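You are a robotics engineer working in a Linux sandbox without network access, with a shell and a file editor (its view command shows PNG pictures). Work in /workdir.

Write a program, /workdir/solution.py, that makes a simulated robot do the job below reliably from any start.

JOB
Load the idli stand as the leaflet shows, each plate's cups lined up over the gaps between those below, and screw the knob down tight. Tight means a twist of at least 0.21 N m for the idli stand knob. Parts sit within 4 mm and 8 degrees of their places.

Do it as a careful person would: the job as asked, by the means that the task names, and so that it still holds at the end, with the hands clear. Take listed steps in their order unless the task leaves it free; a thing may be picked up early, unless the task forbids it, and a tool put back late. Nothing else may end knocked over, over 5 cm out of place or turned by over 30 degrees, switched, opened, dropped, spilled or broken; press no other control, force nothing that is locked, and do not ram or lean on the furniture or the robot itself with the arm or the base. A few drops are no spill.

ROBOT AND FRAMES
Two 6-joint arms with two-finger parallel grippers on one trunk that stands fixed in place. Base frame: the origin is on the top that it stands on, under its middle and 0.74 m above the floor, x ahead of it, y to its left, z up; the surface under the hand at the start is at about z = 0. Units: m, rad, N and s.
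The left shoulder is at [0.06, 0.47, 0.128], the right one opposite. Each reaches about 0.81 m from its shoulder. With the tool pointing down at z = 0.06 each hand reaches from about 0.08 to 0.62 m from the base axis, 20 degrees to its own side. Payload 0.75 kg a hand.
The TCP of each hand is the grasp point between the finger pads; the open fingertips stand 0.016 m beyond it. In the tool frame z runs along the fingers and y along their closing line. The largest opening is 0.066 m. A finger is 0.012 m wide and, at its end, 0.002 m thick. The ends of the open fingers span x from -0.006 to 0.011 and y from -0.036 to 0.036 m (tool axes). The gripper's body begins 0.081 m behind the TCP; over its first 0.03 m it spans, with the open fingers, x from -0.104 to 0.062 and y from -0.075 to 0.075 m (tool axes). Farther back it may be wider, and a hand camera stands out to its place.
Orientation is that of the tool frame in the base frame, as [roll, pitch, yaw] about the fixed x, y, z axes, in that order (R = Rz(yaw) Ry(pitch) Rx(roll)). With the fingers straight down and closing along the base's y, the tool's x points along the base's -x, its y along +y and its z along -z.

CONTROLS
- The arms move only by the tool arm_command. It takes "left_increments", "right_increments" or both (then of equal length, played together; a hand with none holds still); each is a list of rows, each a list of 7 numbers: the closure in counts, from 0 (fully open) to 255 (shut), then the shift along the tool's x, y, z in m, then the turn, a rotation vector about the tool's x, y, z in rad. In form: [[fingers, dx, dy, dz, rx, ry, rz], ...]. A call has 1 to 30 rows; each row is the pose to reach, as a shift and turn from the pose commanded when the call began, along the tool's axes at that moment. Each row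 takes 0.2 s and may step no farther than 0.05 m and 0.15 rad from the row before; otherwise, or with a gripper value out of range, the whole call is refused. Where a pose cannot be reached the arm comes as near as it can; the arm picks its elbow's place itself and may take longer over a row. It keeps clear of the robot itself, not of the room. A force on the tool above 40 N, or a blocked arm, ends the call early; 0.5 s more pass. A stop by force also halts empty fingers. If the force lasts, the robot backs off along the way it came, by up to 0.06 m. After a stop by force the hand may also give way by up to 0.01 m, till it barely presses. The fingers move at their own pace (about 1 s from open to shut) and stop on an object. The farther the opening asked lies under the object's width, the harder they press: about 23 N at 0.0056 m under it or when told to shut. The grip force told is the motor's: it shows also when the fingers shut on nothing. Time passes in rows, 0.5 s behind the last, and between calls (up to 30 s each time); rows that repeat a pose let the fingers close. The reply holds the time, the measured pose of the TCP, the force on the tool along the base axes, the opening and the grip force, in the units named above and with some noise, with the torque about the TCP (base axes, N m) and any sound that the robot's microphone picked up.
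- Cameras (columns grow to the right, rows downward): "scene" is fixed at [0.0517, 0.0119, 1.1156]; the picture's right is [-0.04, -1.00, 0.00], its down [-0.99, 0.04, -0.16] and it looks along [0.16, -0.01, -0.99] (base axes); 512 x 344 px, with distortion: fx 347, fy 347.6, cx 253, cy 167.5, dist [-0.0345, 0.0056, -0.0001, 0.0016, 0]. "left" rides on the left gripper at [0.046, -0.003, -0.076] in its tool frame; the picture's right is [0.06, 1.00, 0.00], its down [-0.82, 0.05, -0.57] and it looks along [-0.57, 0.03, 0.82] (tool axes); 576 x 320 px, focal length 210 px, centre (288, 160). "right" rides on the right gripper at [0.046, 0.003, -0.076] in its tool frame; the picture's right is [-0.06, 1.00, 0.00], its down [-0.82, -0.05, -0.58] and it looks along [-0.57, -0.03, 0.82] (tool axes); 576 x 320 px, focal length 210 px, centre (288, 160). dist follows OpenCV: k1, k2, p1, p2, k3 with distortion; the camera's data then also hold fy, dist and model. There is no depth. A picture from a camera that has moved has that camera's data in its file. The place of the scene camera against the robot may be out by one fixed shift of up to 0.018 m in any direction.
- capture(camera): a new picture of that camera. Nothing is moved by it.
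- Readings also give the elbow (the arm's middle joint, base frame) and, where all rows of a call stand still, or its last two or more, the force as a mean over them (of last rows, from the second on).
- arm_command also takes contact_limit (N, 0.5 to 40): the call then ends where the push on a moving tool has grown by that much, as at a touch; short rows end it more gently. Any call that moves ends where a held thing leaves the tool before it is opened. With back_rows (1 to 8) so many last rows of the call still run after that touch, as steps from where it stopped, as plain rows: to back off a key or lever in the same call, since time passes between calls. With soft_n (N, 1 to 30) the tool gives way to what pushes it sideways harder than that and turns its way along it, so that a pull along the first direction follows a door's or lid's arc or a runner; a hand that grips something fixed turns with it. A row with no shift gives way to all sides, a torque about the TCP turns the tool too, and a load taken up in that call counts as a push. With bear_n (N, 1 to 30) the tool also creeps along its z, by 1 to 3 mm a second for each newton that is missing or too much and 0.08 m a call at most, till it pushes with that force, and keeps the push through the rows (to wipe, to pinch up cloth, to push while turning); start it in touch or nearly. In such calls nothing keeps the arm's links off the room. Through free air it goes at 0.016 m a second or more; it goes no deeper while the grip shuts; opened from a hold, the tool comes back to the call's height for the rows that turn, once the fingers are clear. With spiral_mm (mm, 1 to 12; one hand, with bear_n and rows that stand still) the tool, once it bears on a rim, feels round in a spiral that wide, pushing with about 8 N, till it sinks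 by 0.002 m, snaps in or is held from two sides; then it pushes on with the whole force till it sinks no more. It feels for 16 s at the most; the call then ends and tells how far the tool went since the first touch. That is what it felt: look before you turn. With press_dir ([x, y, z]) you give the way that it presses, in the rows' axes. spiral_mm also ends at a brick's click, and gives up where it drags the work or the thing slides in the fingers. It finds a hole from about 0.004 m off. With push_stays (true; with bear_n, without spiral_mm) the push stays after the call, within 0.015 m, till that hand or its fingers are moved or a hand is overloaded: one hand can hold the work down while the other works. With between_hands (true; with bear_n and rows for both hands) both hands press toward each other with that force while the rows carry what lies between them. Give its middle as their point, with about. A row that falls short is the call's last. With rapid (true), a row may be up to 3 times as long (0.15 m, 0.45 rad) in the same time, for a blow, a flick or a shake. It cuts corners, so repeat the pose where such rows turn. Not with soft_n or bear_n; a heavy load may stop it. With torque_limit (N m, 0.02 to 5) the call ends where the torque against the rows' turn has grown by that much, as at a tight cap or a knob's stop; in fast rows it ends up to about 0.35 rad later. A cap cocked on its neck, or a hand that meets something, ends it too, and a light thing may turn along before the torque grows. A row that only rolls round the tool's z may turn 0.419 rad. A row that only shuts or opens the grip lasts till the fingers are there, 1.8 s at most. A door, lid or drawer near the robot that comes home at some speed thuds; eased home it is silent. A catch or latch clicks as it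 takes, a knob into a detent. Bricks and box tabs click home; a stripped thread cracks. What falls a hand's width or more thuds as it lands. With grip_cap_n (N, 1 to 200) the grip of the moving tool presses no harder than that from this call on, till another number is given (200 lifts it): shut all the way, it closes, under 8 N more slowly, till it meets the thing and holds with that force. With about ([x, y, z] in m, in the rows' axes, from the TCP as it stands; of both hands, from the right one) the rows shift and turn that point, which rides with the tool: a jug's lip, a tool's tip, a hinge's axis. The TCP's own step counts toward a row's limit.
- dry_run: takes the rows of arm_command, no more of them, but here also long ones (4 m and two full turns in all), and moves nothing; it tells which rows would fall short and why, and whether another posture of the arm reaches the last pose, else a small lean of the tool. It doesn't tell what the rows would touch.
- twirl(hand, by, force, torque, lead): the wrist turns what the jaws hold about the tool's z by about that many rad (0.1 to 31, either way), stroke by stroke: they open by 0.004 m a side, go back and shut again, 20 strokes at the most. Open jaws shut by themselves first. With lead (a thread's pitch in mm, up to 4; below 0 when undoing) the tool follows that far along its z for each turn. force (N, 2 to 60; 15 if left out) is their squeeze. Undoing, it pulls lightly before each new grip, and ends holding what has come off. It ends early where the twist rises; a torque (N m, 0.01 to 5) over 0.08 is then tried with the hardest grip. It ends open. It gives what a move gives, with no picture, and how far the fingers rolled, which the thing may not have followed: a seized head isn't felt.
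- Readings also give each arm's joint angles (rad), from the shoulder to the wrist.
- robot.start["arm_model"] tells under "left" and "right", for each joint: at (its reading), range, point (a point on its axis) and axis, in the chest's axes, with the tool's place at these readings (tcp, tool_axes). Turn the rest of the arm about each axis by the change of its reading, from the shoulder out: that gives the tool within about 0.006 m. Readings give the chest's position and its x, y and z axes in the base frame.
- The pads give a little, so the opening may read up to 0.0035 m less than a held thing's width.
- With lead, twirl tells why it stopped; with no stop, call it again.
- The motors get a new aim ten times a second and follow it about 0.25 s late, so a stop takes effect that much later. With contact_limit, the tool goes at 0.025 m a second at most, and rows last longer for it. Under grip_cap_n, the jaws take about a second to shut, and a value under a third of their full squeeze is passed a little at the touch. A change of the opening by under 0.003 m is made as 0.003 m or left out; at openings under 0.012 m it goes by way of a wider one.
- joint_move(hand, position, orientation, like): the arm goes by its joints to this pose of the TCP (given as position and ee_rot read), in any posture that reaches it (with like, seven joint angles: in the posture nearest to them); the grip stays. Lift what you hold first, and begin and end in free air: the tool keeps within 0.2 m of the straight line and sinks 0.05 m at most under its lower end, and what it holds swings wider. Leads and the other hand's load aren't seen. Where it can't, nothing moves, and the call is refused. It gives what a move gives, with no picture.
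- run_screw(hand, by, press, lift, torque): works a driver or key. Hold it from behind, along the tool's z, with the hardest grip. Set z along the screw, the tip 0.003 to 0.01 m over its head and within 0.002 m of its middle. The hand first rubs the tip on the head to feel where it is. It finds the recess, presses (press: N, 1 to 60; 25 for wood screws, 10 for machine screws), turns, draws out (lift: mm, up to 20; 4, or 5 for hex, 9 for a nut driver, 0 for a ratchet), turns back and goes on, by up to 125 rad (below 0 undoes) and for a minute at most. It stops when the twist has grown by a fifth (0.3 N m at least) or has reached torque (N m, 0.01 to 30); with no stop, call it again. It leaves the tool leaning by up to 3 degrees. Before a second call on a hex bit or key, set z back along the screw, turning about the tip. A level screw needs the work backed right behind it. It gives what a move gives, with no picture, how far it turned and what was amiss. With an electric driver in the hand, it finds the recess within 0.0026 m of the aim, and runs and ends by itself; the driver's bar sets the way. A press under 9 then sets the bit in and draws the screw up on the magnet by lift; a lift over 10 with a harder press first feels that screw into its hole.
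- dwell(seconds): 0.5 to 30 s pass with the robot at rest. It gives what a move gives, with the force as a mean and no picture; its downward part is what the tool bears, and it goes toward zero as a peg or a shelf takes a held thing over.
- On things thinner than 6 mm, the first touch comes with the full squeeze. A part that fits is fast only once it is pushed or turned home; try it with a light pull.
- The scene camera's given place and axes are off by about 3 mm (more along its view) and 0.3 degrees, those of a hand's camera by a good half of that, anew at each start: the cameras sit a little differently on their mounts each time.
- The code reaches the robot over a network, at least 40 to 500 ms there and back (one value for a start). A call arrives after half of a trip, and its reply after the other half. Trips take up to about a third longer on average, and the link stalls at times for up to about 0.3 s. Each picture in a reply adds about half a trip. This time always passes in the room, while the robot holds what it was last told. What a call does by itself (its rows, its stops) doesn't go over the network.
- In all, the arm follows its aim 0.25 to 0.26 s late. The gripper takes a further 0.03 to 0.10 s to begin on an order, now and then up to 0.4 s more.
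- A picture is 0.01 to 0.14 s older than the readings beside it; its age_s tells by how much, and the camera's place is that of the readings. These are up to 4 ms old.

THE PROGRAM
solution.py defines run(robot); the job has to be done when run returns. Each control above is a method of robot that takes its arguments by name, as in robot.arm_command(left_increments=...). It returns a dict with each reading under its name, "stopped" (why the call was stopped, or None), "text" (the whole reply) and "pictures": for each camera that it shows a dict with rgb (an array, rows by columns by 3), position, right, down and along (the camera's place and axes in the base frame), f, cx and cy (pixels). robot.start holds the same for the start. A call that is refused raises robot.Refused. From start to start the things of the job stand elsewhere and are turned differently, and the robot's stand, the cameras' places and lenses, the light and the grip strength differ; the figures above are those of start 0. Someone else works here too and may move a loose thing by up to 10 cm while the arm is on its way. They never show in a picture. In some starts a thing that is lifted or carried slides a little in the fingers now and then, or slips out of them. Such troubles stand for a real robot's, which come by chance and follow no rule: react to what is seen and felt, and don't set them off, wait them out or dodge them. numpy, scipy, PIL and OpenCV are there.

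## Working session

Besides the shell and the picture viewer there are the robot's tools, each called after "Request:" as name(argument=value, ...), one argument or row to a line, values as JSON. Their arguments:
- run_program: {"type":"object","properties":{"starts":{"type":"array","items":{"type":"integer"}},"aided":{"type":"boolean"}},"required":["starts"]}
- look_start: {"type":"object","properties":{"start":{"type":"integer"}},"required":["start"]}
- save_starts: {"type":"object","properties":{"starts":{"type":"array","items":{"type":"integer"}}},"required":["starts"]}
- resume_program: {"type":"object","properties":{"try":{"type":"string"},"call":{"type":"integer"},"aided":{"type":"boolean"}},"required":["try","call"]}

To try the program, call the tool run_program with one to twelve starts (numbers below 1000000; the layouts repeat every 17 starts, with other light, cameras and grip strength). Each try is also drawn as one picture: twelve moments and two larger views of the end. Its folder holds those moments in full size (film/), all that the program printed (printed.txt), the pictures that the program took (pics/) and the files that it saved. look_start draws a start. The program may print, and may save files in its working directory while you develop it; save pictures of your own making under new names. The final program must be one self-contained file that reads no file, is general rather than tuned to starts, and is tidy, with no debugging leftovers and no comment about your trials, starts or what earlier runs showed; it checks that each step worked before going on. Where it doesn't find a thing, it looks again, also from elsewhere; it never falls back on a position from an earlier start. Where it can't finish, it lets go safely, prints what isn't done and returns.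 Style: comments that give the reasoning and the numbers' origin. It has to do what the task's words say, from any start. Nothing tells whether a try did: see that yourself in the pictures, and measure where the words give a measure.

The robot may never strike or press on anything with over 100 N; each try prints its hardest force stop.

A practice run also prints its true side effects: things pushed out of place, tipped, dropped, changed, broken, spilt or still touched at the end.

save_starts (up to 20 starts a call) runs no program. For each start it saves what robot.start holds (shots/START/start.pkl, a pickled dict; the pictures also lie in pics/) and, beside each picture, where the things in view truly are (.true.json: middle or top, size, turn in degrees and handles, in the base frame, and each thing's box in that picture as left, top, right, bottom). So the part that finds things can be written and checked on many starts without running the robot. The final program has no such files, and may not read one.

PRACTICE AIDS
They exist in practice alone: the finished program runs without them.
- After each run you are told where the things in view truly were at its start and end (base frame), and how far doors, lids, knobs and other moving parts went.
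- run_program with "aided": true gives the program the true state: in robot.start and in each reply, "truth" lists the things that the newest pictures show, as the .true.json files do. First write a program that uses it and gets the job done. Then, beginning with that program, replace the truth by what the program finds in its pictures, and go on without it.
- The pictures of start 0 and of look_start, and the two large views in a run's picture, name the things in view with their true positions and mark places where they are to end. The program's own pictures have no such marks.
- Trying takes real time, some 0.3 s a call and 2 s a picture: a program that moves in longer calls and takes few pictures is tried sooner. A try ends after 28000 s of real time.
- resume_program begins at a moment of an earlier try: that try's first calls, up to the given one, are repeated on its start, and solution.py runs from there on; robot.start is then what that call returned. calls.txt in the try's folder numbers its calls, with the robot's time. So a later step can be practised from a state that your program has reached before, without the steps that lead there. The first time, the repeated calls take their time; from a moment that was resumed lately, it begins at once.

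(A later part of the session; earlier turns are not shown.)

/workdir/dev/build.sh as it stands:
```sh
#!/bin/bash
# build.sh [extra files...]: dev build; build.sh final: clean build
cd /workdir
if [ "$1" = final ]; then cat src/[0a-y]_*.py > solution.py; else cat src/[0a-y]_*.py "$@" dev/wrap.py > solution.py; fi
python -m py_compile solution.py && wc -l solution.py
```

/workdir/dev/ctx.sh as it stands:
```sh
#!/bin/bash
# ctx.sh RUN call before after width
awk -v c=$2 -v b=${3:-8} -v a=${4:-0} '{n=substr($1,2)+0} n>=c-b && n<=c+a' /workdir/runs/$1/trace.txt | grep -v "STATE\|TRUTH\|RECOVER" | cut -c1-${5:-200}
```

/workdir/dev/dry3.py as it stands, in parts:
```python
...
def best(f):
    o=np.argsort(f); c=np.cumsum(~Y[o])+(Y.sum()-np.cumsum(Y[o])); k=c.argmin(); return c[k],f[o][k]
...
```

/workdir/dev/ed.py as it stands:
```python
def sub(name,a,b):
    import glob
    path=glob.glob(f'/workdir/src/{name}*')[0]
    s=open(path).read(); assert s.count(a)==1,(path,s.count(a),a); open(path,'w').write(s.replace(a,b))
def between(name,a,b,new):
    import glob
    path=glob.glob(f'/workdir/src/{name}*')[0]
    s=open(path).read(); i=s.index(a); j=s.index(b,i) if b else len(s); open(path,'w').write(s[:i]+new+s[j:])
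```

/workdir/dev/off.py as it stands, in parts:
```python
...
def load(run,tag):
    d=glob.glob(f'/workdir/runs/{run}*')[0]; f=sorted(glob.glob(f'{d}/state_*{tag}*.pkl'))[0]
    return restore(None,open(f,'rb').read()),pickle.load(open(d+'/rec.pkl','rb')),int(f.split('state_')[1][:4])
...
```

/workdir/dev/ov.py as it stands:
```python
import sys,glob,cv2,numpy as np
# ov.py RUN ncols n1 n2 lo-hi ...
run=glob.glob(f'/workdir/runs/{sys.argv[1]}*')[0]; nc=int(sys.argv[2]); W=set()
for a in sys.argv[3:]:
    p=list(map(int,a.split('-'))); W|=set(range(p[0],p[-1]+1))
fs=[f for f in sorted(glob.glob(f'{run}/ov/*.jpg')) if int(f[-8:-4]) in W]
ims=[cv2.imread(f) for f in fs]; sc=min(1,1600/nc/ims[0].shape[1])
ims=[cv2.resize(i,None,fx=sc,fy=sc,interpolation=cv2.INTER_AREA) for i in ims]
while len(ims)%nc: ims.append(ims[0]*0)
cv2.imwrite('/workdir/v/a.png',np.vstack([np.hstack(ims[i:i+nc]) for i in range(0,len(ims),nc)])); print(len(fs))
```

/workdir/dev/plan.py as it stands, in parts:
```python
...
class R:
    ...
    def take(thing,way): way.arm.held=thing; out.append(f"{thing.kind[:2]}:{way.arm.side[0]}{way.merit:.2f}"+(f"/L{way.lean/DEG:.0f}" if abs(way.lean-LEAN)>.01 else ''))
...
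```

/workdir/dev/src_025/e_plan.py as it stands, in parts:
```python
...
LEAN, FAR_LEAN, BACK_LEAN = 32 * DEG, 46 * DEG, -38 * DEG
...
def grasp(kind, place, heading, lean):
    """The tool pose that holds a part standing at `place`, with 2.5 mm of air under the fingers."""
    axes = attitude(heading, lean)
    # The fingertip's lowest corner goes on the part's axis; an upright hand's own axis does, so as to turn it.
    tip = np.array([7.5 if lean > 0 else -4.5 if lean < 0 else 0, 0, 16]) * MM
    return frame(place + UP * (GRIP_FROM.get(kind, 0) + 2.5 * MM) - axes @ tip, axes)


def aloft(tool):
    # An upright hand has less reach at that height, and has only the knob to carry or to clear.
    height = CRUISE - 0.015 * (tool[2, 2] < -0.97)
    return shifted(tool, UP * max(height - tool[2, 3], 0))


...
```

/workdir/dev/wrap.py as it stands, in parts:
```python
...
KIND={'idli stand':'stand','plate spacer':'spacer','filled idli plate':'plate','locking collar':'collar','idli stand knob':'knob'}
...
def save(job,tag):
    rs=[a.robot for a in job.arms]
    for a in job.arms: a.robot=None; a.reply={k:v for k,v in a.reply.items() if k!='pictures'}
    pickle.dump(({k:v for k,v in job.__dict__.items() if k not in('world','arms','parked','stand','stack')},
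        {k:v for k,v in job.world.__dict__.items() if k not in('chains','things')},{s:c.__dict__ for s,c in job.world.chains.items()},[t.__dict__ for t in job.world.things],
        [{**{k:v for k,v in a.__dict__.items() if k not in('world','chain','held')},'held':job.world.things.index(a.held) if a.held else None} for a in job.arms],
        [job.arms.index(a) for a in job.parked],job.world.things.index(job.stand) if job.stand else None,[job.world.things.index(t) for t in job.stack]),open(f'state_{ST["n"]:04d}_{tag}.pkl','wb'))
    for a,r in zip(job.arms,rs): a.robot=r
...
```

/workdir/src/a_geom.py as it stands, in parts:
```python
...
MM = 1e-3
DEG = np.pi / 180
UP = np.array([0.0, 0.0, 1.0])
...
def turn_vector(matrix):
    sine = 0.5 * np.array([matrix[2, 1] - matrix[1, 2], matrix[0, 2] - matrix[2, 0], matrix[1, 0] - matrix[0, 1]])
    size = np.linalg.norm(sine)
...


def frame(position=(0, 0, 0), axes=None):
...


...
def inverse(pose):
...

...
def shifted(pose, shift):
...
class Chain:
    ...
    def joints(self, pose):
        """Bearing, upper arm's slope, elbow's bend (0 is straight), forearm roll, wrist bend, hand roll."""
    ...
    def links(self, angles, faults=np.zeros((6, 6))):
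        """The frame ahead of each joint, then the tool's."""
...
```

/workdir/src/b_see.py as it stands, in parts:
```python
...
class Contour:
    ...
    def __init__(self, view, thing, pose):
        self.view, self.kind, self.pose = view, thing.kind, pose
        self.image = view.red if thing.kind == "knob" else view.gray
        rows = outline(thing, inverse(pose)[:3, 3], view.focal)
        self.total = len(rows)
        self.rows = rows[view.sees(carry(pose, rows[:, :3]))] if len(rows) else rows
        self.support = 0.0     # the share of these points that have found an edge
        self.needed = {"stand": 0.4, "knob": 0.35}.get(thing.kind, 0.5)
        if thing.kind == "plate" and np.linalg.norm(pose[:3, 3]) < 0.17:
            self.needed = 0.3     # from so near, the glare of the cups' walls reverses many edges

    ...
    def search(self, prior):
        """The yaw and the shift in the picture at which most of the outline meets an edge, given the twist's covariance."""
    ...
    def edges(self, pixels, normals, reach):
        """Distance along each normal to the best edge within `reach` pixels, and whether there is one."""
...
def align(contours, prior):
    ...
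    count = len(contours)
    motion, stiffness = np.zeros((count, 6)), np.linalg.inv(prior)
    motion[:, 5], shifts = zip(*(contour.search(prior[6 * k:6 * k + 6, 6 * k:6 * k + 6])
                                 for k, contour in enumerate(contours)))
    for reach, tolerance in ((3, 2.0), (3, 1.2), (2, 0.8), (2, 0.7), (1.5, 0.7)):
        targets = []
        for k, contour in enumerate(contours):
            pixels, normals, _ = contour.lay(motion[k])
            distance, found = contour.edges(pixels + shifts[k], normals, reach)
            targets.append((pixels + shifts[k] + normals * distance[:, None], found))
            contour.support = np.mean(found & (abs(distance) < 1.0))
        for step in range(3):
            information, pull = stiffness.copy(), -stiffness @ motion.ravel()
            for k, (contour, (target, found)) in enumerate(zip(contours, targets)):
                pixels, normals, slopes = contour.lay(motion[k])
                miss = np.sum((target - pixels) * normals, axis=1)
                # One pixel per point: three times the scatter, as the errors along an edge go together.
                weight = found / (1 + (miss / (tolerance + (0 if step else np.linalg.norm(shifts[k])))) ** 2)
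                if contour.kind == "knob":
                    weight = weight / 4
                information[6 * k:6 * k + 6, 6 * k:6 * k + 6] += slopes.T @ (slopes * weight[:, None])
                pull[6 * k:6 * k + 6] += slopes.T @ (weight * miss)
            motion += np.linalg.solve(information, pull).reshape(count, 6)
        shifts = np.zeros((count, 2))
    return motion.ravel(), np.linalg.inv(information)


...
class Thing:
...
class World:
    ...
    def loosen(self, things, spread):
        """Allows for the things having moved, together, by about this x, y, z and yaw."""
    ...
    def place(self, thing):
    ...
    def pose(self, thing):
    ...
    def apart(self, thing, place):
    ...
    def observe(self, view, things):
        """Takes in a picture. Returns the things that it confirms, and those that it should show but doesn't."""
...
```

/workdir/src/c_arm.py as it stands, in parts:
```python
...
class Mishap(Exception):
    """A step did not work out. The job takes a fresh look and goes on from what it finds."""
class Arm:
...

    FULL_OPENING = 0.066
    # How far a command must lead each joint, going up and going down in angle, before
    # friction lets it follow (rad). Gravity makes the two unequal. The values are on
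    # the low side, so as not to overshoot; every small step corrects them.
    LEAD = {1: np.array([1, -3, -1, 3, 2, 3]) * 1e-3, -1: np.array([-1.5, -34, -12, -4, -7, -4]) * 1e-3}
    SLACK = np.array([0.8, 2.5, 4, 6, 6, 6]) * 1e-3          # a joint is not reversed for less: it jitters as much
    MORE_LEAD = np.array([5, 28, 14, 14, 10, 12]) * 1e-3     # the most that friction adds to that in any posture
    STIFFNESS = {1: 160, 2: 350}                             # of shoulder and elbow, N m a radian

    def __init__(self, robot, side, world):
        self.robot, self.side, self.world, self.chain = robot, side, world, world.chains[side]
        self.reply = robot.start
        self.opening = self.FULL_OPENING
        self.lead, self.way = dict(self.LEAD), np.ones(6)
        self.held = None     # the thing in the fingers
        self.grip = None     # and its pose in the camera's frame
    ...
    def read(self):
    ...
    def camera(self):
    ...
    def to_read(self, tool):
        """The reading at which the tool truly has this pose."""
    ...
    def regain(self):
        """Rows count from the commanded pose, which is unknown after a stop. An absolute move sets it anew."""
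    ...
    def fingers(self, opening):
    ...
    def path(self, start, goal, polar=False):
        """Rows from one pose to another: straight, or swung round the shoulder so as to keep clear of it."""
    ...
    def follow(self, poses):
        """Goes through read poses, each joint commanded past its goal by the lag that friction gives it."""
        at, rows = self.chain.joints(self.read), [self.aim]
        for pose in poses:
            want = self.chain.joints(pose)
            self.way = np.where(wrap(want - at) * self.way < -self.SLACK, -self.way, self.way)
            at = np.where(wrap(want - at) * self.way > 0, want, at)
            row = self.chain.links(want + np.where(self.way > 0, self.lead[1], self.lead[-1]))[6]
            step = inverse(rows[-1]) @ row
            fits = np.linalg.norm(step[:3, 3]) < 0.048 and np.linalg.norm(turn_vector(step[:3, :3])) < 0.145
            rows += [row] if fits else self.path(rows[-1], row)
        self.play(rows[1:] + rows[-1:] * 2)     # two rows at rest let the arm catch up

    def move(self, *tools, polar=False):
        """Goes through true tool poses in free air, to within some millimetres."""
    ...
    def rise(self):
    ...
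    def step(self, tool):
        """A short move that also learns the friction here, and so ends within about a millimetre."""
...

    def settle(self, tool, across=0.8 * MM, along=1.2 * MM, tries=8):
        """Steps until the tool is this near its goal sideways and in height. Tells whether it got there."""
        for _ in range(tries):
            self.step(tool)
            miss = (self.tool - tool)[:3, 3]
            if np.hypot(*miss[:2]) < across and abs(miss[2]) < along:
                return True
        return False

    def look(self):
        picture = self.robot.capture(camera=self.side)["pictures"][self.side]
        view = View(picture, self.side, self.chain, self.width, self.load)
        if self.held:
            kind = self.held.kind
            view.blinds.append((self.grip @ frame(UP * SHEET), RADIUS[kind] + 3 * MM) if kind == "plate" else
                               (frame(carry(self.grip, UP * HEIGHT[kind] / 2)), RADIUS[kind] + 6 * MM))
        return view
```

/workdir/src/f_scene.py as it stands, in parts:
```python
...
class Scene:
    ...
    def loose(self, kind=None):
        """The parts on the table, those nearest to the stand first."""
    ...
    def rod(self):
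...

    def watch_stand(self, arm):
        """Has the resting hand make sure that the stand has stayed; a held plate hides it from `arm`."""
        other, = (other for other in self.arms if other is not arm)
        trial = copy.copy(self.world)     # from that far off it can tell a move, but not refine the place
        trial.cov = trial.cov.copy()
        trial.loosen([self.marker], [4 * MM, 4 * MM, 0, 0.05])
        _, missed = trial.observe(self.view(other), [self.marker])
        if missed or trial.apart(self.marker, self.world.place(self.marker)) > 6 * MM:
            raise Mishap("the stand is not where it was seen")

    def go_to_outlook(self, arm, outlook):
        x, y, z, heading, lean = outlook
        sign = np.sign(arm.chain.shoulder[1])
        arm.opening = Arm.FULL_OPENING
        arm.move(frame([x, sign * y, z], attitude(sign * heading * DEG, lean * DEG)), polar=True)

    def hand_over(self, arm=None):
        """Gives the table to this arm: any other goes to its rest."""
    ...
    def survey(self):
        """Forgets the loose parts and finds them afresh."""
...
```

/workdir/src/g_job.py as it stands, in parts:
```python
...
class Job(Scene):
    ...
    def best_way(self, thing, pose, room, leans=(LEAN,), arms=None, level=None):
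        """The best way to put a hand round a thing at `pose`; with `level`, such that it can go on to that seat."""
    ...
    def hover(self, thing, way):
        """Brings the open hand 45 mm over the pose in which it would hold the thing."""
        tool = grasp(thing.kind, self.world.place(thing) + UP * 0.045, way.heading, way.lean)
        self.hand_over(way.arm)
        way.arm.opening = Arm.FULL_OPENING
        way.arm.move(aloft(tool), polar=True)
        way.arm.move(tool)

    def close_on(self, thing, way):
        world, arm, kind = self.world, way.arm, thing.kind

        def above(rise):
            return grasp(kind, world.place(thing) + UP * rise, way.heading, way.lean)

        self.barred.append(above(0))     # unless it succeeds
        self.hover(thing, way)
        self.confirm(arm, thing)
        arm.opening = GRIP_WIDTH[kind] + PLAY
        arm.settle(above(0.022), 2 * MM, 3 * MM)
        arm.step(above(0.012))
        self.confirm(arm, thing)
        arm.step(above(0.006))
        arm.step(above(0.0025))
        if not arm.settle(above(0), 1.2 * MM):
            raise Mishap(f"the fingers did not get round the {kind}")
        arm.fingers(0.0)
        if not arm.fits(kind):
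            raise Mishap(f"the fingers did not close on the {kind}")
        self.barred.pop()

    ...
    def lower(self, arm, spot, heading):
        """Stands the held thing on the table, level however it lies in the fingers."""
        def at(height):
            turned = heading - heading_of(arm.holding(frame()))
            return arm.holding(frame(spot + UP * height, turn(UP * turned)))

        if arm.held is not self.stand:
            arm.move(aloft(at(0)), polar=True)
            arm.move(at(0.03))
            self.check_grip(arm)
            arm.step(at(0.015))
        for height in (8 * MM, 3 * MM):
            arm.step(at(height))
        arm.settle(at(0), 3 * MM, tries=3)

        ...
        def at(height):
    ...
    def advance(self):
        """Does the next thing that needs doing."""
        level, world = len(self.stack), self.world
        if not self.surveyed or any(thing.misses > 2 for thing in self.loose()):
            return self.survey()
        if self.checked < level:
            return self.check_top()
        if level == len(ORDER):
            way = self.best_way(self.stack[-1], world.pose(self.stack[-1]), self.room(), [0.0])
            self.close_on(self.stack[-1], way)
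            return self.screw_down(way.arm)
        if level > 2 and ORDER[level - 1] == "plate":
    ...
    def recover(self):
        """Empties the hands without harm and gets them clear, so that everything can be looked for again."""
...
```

```bash
cd /workdir && dev/ctx.sh 026_start36 67 38 0 200; python dev/ov.py 026_start36 3 33-50
```

```text
[29 63]  look r dtool [ 0.6  -0.3   0.42] seen pl72 missed 
[29 63] SHIFT_STAND 0 [308.88  24.87   0.  ]
[29 63] TAKE 0 right stand [308.88 -11.13   0.02] heading 60 lean 32 merit 1.00
[30 72]  move r [307.82 -12.96 225.  ] miss [-2.17  0.43 -0.48] q [1.07 0.37 1.26 0.02 0.92 0.1 ] 
[31 74]  move r [307.82 -12.96 205.06] miss [ 0.56 -1.15 -0.02] q [1.07 0.38 1.32 0.01 0.85 0.1 ] 
[32 74]  look r dtool [ 0.42 -0.3  -0.73] seen pl78 st81 missed 
[33 76]   step r z 182.1 miss [-0.51 -0.25 -0.23] [-0.2  -0.17 -0.16] F [1.4 2.1 7.5] w 22.5 
[34 77]   step r z 172.1 miss [-0.95  0.3  -0.17] [-0.04 -0.15 -0.04] F [0.6 2.3 7.2] w 22.5 
[35 77]  look r dtool [ 0.09 -0.07  0.25] seen pl70 st90 missed 
[36 79]   step r z 166.0 miss [-0.22  0.5  -0.52] [-0.09 -0.13 -0.04] F [0.  1.9 7.2] w 22.5 
[37 80]   step r z 162.5 miss [-0.17  0.72 -0.04] [ 0.   -0.19  0.04] F [1.6 1.5 6.6] w 22.5 
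[38 81]   step r z 160.0 miss [ 0.11 -0.17 -0.19] [0.13 0.39 0.07] F [-0.7  1.9  6. ] w 22.5 
[39 83]  fingers r 0.000 w 7.2 f 33.4
[40 84]   step r z 166.8 miss [-0.53 -0.96 -7.74] [-0.56  0.11  0.11] F [  1.2   2.4 -11.5] w 7.2 <stand [0.309, -0.011] z0.0 y-90.0 t0>
[41 86]   step r z 166.8 miss [ 1.8  -1.9  -7.28] [-1.45  0.4  -0.02] F [ -8.3 -19.4  -9.8] w 7.2 <stand [0.311, 0.023] z0.0 y-90.0 t1>
[42 87]   step r z 161.8 miss [ 1.84 -1.09 -2.95] [-0.51 -0.16 -0.08] F [10.2 18.5  1.1] w 7.2 <stand [0.312, 0.025] z0.0 y-90.0 t0>
[43 88]   step r z 158.8 miss [ 1.79 -1.05  0.11] [-0.18 -0.1  -0.14] F [10.2 17.5  0.8] w 7.2 <stand [0.312, 0.025] z0.0 y-90.0 t0>
[44 90]  fingers r 0.022 w 22.2 f 0.0
[45 91]  move r [308.05  21.83 182.72] miss [-0.43 -0.44 -4.92] q [ 1.11  0.51  1.22 -0.    0.84  0.16] 
[46 93]  fingers r 0.066 w 66.0 f 0.1
[47 93]  look r dtool [-0.06 -0.19 -0.04] seen pl66 st83 missed 
[48 95]  move r [307.37  20.89 225.  ] miss [-0.45 -0.59 -5.66] q [1.11 0.5  1.09 0.   0.99 0.16] 
[49 97]  move r [266.19 -48.56 219.34] miss [ 0.28  1.42 -1.99] q [ 1.13  0.23  1.46 -0.01  0.89  0.18] 
[50 97]  look r dtool [0.06 0.17 0.02] seen co100 pl65 missed st15
[50 97] TAKE 0 left collar [220.03  85.77  -0.01] heading 150 lean -38 merit 0.98
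[51 104]  move r [ 220. -370.  270.] miss [-1.7  -1.56  2.86] q [ 0.48 -0.42  1.78  0.1   1.67 -0.75] 
[53 113]  move l [214.57  88.93 225.  ] miss [ 0.99 -0.58  1.2 ] q [-1.43  0.09  1.66  0.62  1.03  2.04] 
[54 116]  move l [214.57  88.93  62.87] miss [-1.03 -2.62  1.23] q [-1.43  0.32  1.97  0.99  0.62  1.51] 
[55 116]  look l dtool [ 0.21  1.26 -1.45] seen co88 kn65 missed st0
[56 118]   step l z 39.9 miss [-0.85 -3.26  2.17] [-0.57  0.39 -0.27] F [ 0.7 -4.1  5. ] w 42.0 
[57 120]   step l z 39.9 miss [ 0.15 -0.9   0.75] [-0.19 -0.12 -0.2 ] F [ 2.5 -3.9  4.4] w 42.0 
[58 121]   step l z 29.9 miss [-0.28  0.23 -0.05] [-0.04 -0.09  0.13] F [ 0.5 -3.4  5.9] w 42.0 
[59 121]  look l dtool [-0.05 -0.1  -0.05] seen co92 sp73 kn65 missed st0
[60 122]   step l z 23.9 miss [-0.55 -0.24  0.09] [-0.01 -0.13  0.12] F [ 0.6 -3.4  4.5] w 42.0 
[61 124]   step l z 20.4 miss [-0.7  -0.71  0.3 ] [-0.05 -0.12 -0.2 ] F [ 0.2 -4.2  5. ] w 42.0 
[62 125]   step l z 17.9 miss [-1.53  0.81 -1.68] [ 0.33  0.31 -0.06] F [-1.2 -0.7  3.2] w 42.0 
[63 126]   step l z 17.9 miss [-0.5   0.22 -1.19] [ 0.09  0.19 -0.05] F [-0.4 -4.8  3.7] w 42.0 
[64 128]  fingers l 0.000 w 24.9 f 33.7
[65 129]   step l z 28.2 miss [0.36 0.93 0.  ] [0.1  0.3  0.33] F [ 0.   3.1 -9.9] w 24.9 <collar [0.222, 0.089] z0.012 y84.0 t0>
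[66 131]  move l [214.74  89.92  48.2 ] miss [-0.98  0.98  0.62] q [-1.43  0.35  1.99  1.03  0.6   1.45] <collar [0.221, 0.088] z0.032 y84.0 t0>
[67 131]  look l dtool [ 0.03 -0.02 -0.02] seen sp86 kn75 missed st0
[67 131]  grip collar d [ 2.25 -1.49  0.51] [ 0.06  0.12 -0.  ] support 0.72 n 61 in tool [-2.21  0.99 18.13] axis [ 0.61  0.   -0.79] w 24.9 tilt 0.5 <collar [0.221, 0.088] z0.032 y84.0 t0>
3
```

View /workdir/v/a.png

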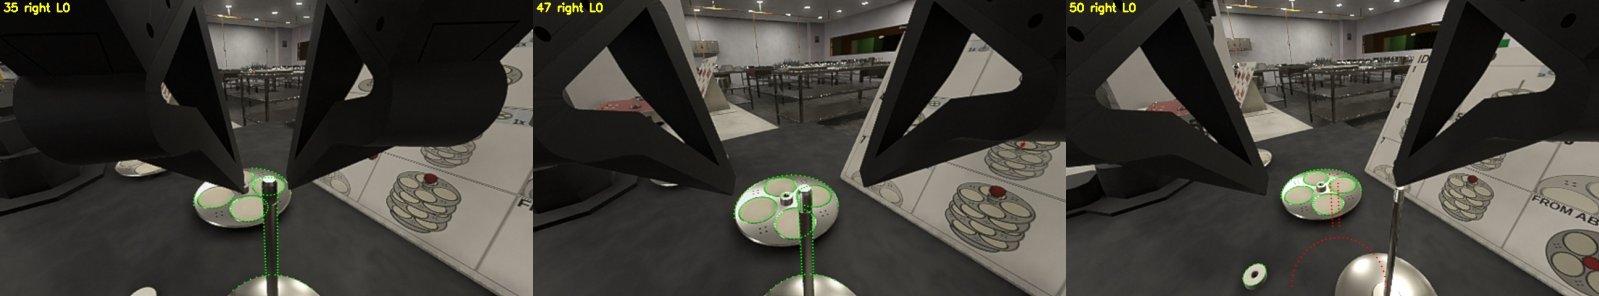

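```bash
cd /workdir && cat dev/crop.py; python dev/ov.py 026_start33 2 53 87 121 156; cat > /tmp/m.py <<'E'
import glob,re
for d in sorted(glob.glob('/workdir/runs/02[236]*')):
    run=0; best=[]; 
    for l in open(d+'/trace.txt'):
        if ' look ' in l:
            seen,miss=l.split('seen')[1].split('missed')
            if re.search(r'pl\*',miss) or (re.search(r'\bst\d',miss) and not re.search(r'pl\*',seen)): run+=1; n=l.split()[0]
            elif re.search(r'pl\*|\bst\d',seen):
                if run>=2: best.append((n,run))
                run=0
    print(d[-11:],best)
E
python /tmp/m.py; grep -h " watch " runs/026*/trace.txt | grep -c .;  grep -h " watch " runs/026*/trace.txt | sed 's/.*seen//' | sed 's/([0-9.]*)//' | sort | uniq -c | sort -k2 | head -20
```

```text
import pickle,sys,glob,cv2,numpy as np
# crop.py RUN x0 y0 x1 y1 scale n...   (raw picture coordinates; shown upside up)
R=pickle.load(open(glob.glob(f'/workdir/runs/{sys.argv[1]}*/rec.pkl')[0],'rb'))
x0,y0,x1,y1,sc=map(int,sys.argv[2:7]); ims=[]
for n in sys.argv[7:]:
    p=list(R[int(n)][2]['pictures'].values())[0]; im=cv2.imdecode(p['rgb'],1)[::-1,::-1,::-1][y0:y1,x0:x1]
    im=(255*(im/255.)**.7).astype(np.uint8)
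    im=cv2.resize(im,None,fx=sc,fy=sc,interpolation=cv2.INTER_CUBIC); cv2.putText(im,n,(5,18),0,.6,(0,255,255),2); ims.append(im)
nc=max(1,1600//ims[0].shape[1]); nc=min(nc,len(ims))
while len(ims)%nc: ims.append(ims[0]*0)
cv2.imwrite('/workdir/v/a.png',np.vstack([np.hstack(ims[i:i+nc]) for i in range(0,len(ims),nc)]))
4
/022_start1 []
/022_start2 []
/022_start7 []
/022_start9 []
023_start10 []
023_start11 []
023_start13 []
023_start14 []
023_start15 [('[863', 2)]
023_start17 [('[619', 2)]
023_start18 []
023_start19 []
/023_start3 []
/023_start4 [('[776', 2)]
/023_start6 [('[779', 2)]
/023_start8 []
026_start28 []
026_start29 []
026_start33 []
026_start34 []
026_start35 []
026_start36 [('[113', 15)]
026_start37 []
026_start39 []
026_start41 []
026_start43 []
026_start44 []
026_start45 []
106
     13   missed 
      1  pl*61 missed 
      1  pl*62 missed 
      1  pl*63 missed 
      1  pl*64 missed 
      1  pl*70 missed 
      1  pl*72 missed 
      1  pl*79 missed 
      3  pl*80 missed 
      1  pl*81 missed 
      4  pl*82 missed 
      4  pl*83 missed 
      4  pl*84 missed 
      5  pl*85 missed 
      5  pl*86 missed 
      6  pl*87 missed 
      4  pl*88 missed 
      2  pl*89 missed 
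      3  pl*90 missed 
      2  pl*91 missed 
```

View /workdir/v/a.png

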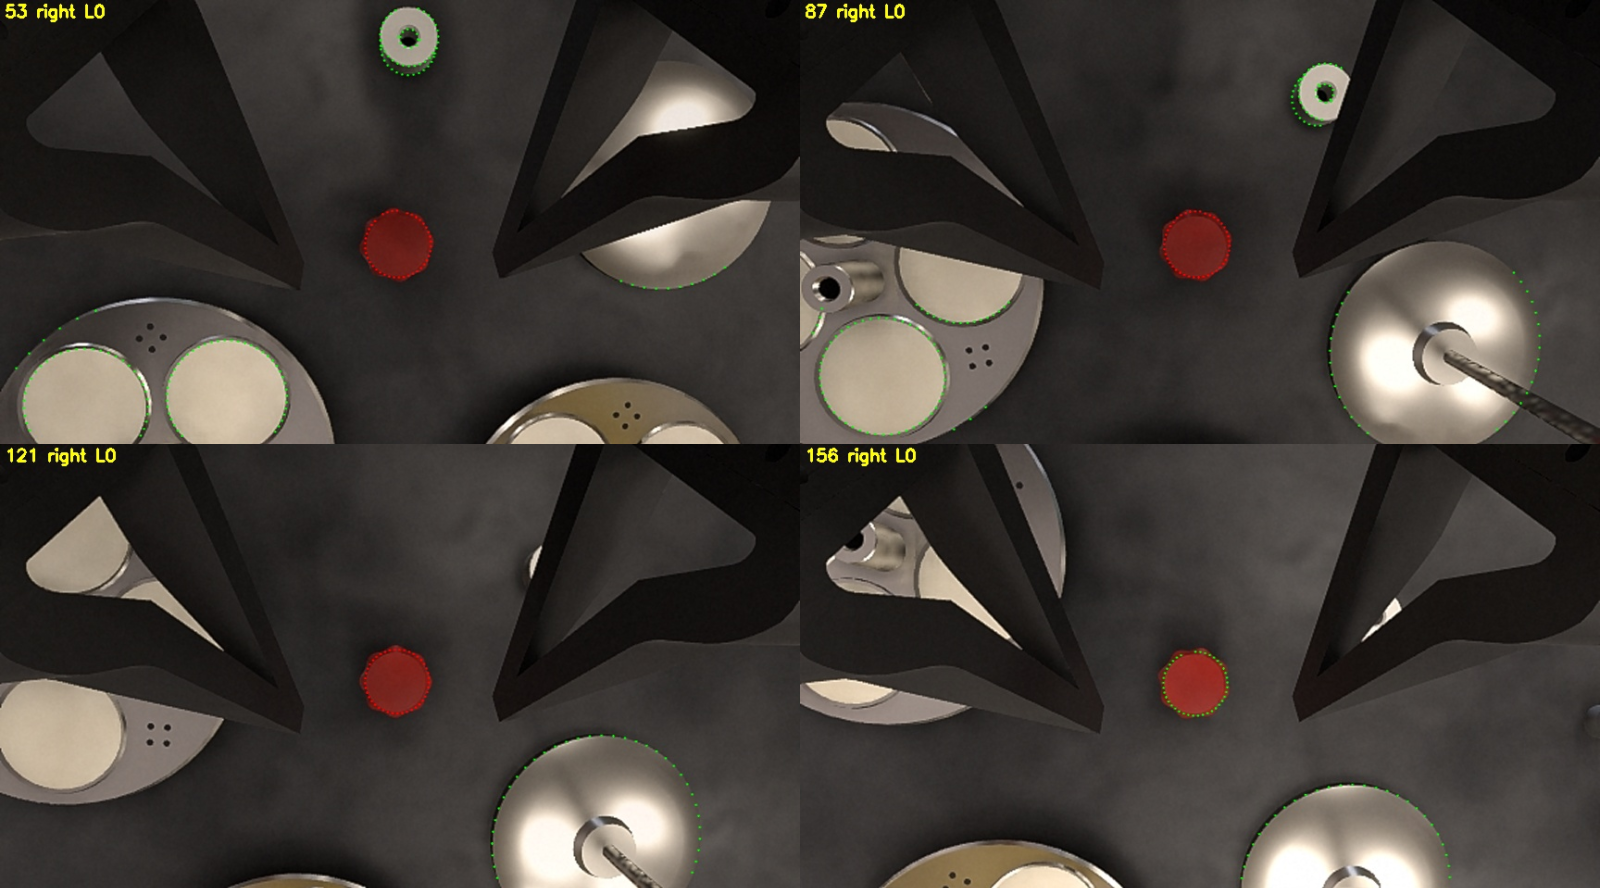

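```bash
cd /workdir && cat > /tmp/o3.py <<'E'
exec(open('/workdir/dev/off.py').read())
R=pickle.load(open('runs/026_start33/rec.pkl','rb'))
for n in (167,168,171,174,177,180):
    name,kw,o=R[n]; print(n,name,[l[:400] for l in o['text'].split('\n') if 'reach' in l],o['right_position'],o['right_joint angles'])
m=R[0][2]['arm_model']['right']; print(m['range'],m['at'])
job,R,n0=load('026_start33','recover'); arm=job.arms[1]
print(arm.chain.joints(arm.read), arm.reply['right_joint angles'])
E
python /tmp/o3.py
```

```text
167 arm_command [] [0.2056, -0.1487, 0.2239] [1.501, -0.192, 0.0, 1.951, -0.709, 1.251, -1.742]
168 arm_command ['right hand out of reach, approached as far as the arm can: row 30 (row 30: joint 5 at its end (1 is at the shoulder); short by 0.002 m and 0.087 rad)'] [0.1727, -0.1536, 0.221] [1.283, 0.346, 0.0, 1.265, -0.112, 2.187, -0.162]
171 arm_command ['right hand out of reach, approached as far as the arm can: row 1 (row 1: joint 5 at its end (1 is at the shoulder); short by 0.008 m and 0.035 rad)'] [0.1707, -0.1529, 0.2199] [1.283, 0.347, 0.0, 1.267, -0.098, 2.189, -0.14]
174 arm_command ['right hand out of reach, approached as far as the arm can: row 1 (row 1: joint 5 at its end (1 is at the shoulder); short by 0.008 m and 0.035 rad)'] [0.1687, -0.1524, 0.2188] [1.285, 0.351, 0.0, 1.267, -0.091, 2.189, -0.127]
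177 arm_command ['right hand out of reach, approached as far as the arm can: row 1 (row 1: joint 5 at its end (1 is at the shoulder); short by 0.01 m and 0.035 rad)'] [0.1674, -0.152, 0.2172] [1.286, 0.353, 0.0, 1.269, -0.086, 2.189, -0.113]
180 arm_command ['right hand out of reach, approached as far as the arm can: row 1 (row 1: joint 5 at its end (1 is at the shoulder); short by 0.009 m and 0.0 rad)'] [0.1673, -0.1518, 0.2163] [1.286, 0.356, 0.0, 1.271, -0.086, 2.189, -0.113]
[[-3.05433, 3.05433], [-1.81514, 1.22173], [0.0, 0.0], [0.03491, 3.10669], [-3.05433, 3.05433], [-1.8326, 2.19911], [-3.05433, 3.05433]] [0.70564, 0.11554, 0.0, 1.46747, 0.00105, 1.5694, 0.70302]
[ 1.413  0.632  1.478 -0.503  1.569 -0.691] [1.414, 0.436, 0.0, 1.674, -0.504, 1.571, -0.693]
```

```bash
cd /workdir && cat > /tmp/e2.py <<'E'
exec(open('/workdir/dev/ed.py').read())
# joint stops
sub('c_','''            row = self.chain.links(want + np.where(self.way > 0, self.lead[1], self.lead[-1]))[6]
''','''            angles = want + np.where(self.way > 0, self.lead[1], self.lead[-1])
            row = self.chain.links(np.clip(angles, -self.STOPS, self.STOPS))[6]
''')
sub('c_','''    STIFFNESS = {1: 160''','''    STOPS = np.array([3.0, 1.39, 2.88, 3.0, 2.17, 3.0])      # just short of the joints' ends, which would end a call
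    STIFFNESS = {1: 160''')
# settle
between('c_','    def settle(self','    def look(self)','''    def settle(self, tool, across=0.8 * MM, along=1.2 * MM, tries=8):
        """Steps until the tool is this near its goal sideways and in height. Returns the two misses."""
        for _ in range(tries):
            self.step(tool)
            miss = (self.tool - tool)[:3, 3]
            if np.hypot(*miss[:2]) < across and abs(miss[2]) < along:
                break
        return np.hypot(*miss[:2]), abs(miss[2])

''')
sub('g_','''        if not arm.settle(above(0), 1.2 * MM):
''','''        if max(arm.settle(above(0), 1.2 * MM, 1.5 * MM, 6)) > 2.2 * MM:
''')
# rough knob
sub('b_','''        self.needed = {"stand": 0.4, "knob": 0.35}.get(thing.kind, 0.5)
''','''        self.needed = 0.4 if thing.kind == "stand" else 0.5
        # The knob's lobes stand a millimetre out of the circle that is taken for it. In pixels:
        self.rough = (thing.kind == "knob") * round(2 * MM * view.focal / np.linalg.norm(pose[:3, 3])) / 2
''')
sub('b_','''contour.edges(pixels + shifts[k], normals, reach)''','''contour.edges(pixels + shifts[k], normals, reach + contour.rough)''')
sub('b_','''(abs(distance) < 1.0))''','''(abs(distance) < 1.0 + contour.rough))''')
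sub('b_','''                weight = found / (1 + (miss / (tolerance + (0 if step else np.linalg.norm(shifts[k])))) ** 2)
''','''                scale = tolerance + contour.rough + (0 if step else np.linalg.norm(shifts[k]))
                weight = found / (1 + (miss / scale) ** 2)
''')
# watching the stand
between('f_','    def watch_stand','    def go_to_outlook','''    def watch_stand(self, arm):
        """Has the resting hand make sure that the stand has stayed, before `arm` comes down without seeing it."""
        other, = (other for other in self.arms if other is not arm)
        view = self.view(other)
        hand = inverse(self.world.camera(view)) @ arm.tool @ frame(-UP * 0.07)
        view.blinds.append((frame(hand[:3, 3]), 0.11))
        trial = copy.copy(self.world)     # from that far off it can tell a move, but not refine the place
        trial.cov = trial.cov.copy()
        trial.loosen([self.marker], [4 * MM, 4 * MM, 0, 0.05])
        _, missed = trial.observe(view, [self.marker])
        if missed or trial.apart(self.marker, self.world.place(self.marker)) > 6 * MM:
            raise Mishap("the stand is not where it was seen")

''')
sub('g_','''        way.arm.move(aloft(tool), polar=True)
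        way.arm.move(tool)
''','''        way.arm.move(aloft(tool), polar=True)
        self.watch_stand(way.arm)
        way.arm.move(tool)
''')
sub('g_','''any(thing.misses > 2 for thing in self.loose()):''','''any(thing.misses > 2 for thing in self.loose() + [self.marker]):''')
sub('g_','''            arm.move(aloft(at(0)), polar=True)
''','''            arm.move(aloft(at(0)), polar=True)
            self.watch_stand(arm)
''')
E
python /tmp/e2.py; cat > dev/x4.py <<'E'

def run(robot):
    job=Job(robot); job.survey(); W=job.world; rng=np.random.default_rng(int(abs(job.rod[0])*1e5)+1)
    for thing in [t for t in job.loose() if t.kind in('spacer','knob')]:
        try:
            room=job.room(0,[thing]); way=job.best_way(thing,W.pose(thing),room,[LEAN*(thing.kind!='knob')])
            if way.merit<.2: way=job.best_way(thing,W.pose(thing),room,[LEAN])
            if way.merit<.2: continue
            arm=way.arm; p0=W.place(thing); job.take(thing,way); arm.step(shifted(arm.tool,UP*.012)); arm.move(shifted(arm.tool,UP*.02))
            poses=arm.path(arm.aim,arm.to_read(aloft(arm.tool))); k=next(i for i,p in enumerate(poses) if p[2,3]>rng.uniform(.08,.13))
            rows=[[255 if i<k else 90,*map(float,s[:3,3]),*map(float,turn_vector(s[:3,:3]))] for i,p in enumerate(poses) for s in [inverse(arm.aim)@p]]
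            arm.reply=robot.arm_command(**{arm.side+'_increments':rows}); arm.held=None; arm.opening=.066; arm.regain(); arm.fingers(.066); arm.rise(); robot.dwell(seconds=3); robot.capture(camera='scene')
            W.things.remove(thing)
        except Mishap: job.recover()
    save(job,'dropped')
    for outlooks in job.ROUNDS:
        for arm in job.arms:
            job.hand_over(arm)
            for o in outlooks: job.go_to_outlook(arm,o); job.look(arm)
    job.hand_over(); robot.capture(camera='scene'); save(job,'surveyed')
    T=[t for t in ST['truth'] if KIND.get(t['name']) in('spacer','knob')]; log=[]
    for t in T:
        if t['tilt']<3 and rng.random()<.6: continue
        th=Thing(KIND[t['name']],None); p=np.array(t['centre'])*[1,1,0]; job.barred=[]
        for k in range(3):
            try:
                way=job.best_way(th,frame(p+UP*.045),job.room(0))
                if way.merit<=0: break
                tool=grasp(th.kind,p+UP*.045,way.heading,way.lean); arm=way.arm
                job.barred+=[grasp(th.kind,p+UP*.045,way.heading+d*DEG,way.lean) for d in range(-45,46,15)]
                job.hand_over(arm); arm.opening=.066; arm.move(aloft(tool),polar=True); arm.move(tool); job.look(arm); log.append((ST['n'],t)); arm.rise()
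            except Mishap: job.recover()
    job.hand_over(); save(job,'end'); pickle.dump(log,open('close.pkl','wb'))
E
dev/build.sh dev/x4.py
```

```text
1747 solution.py
```

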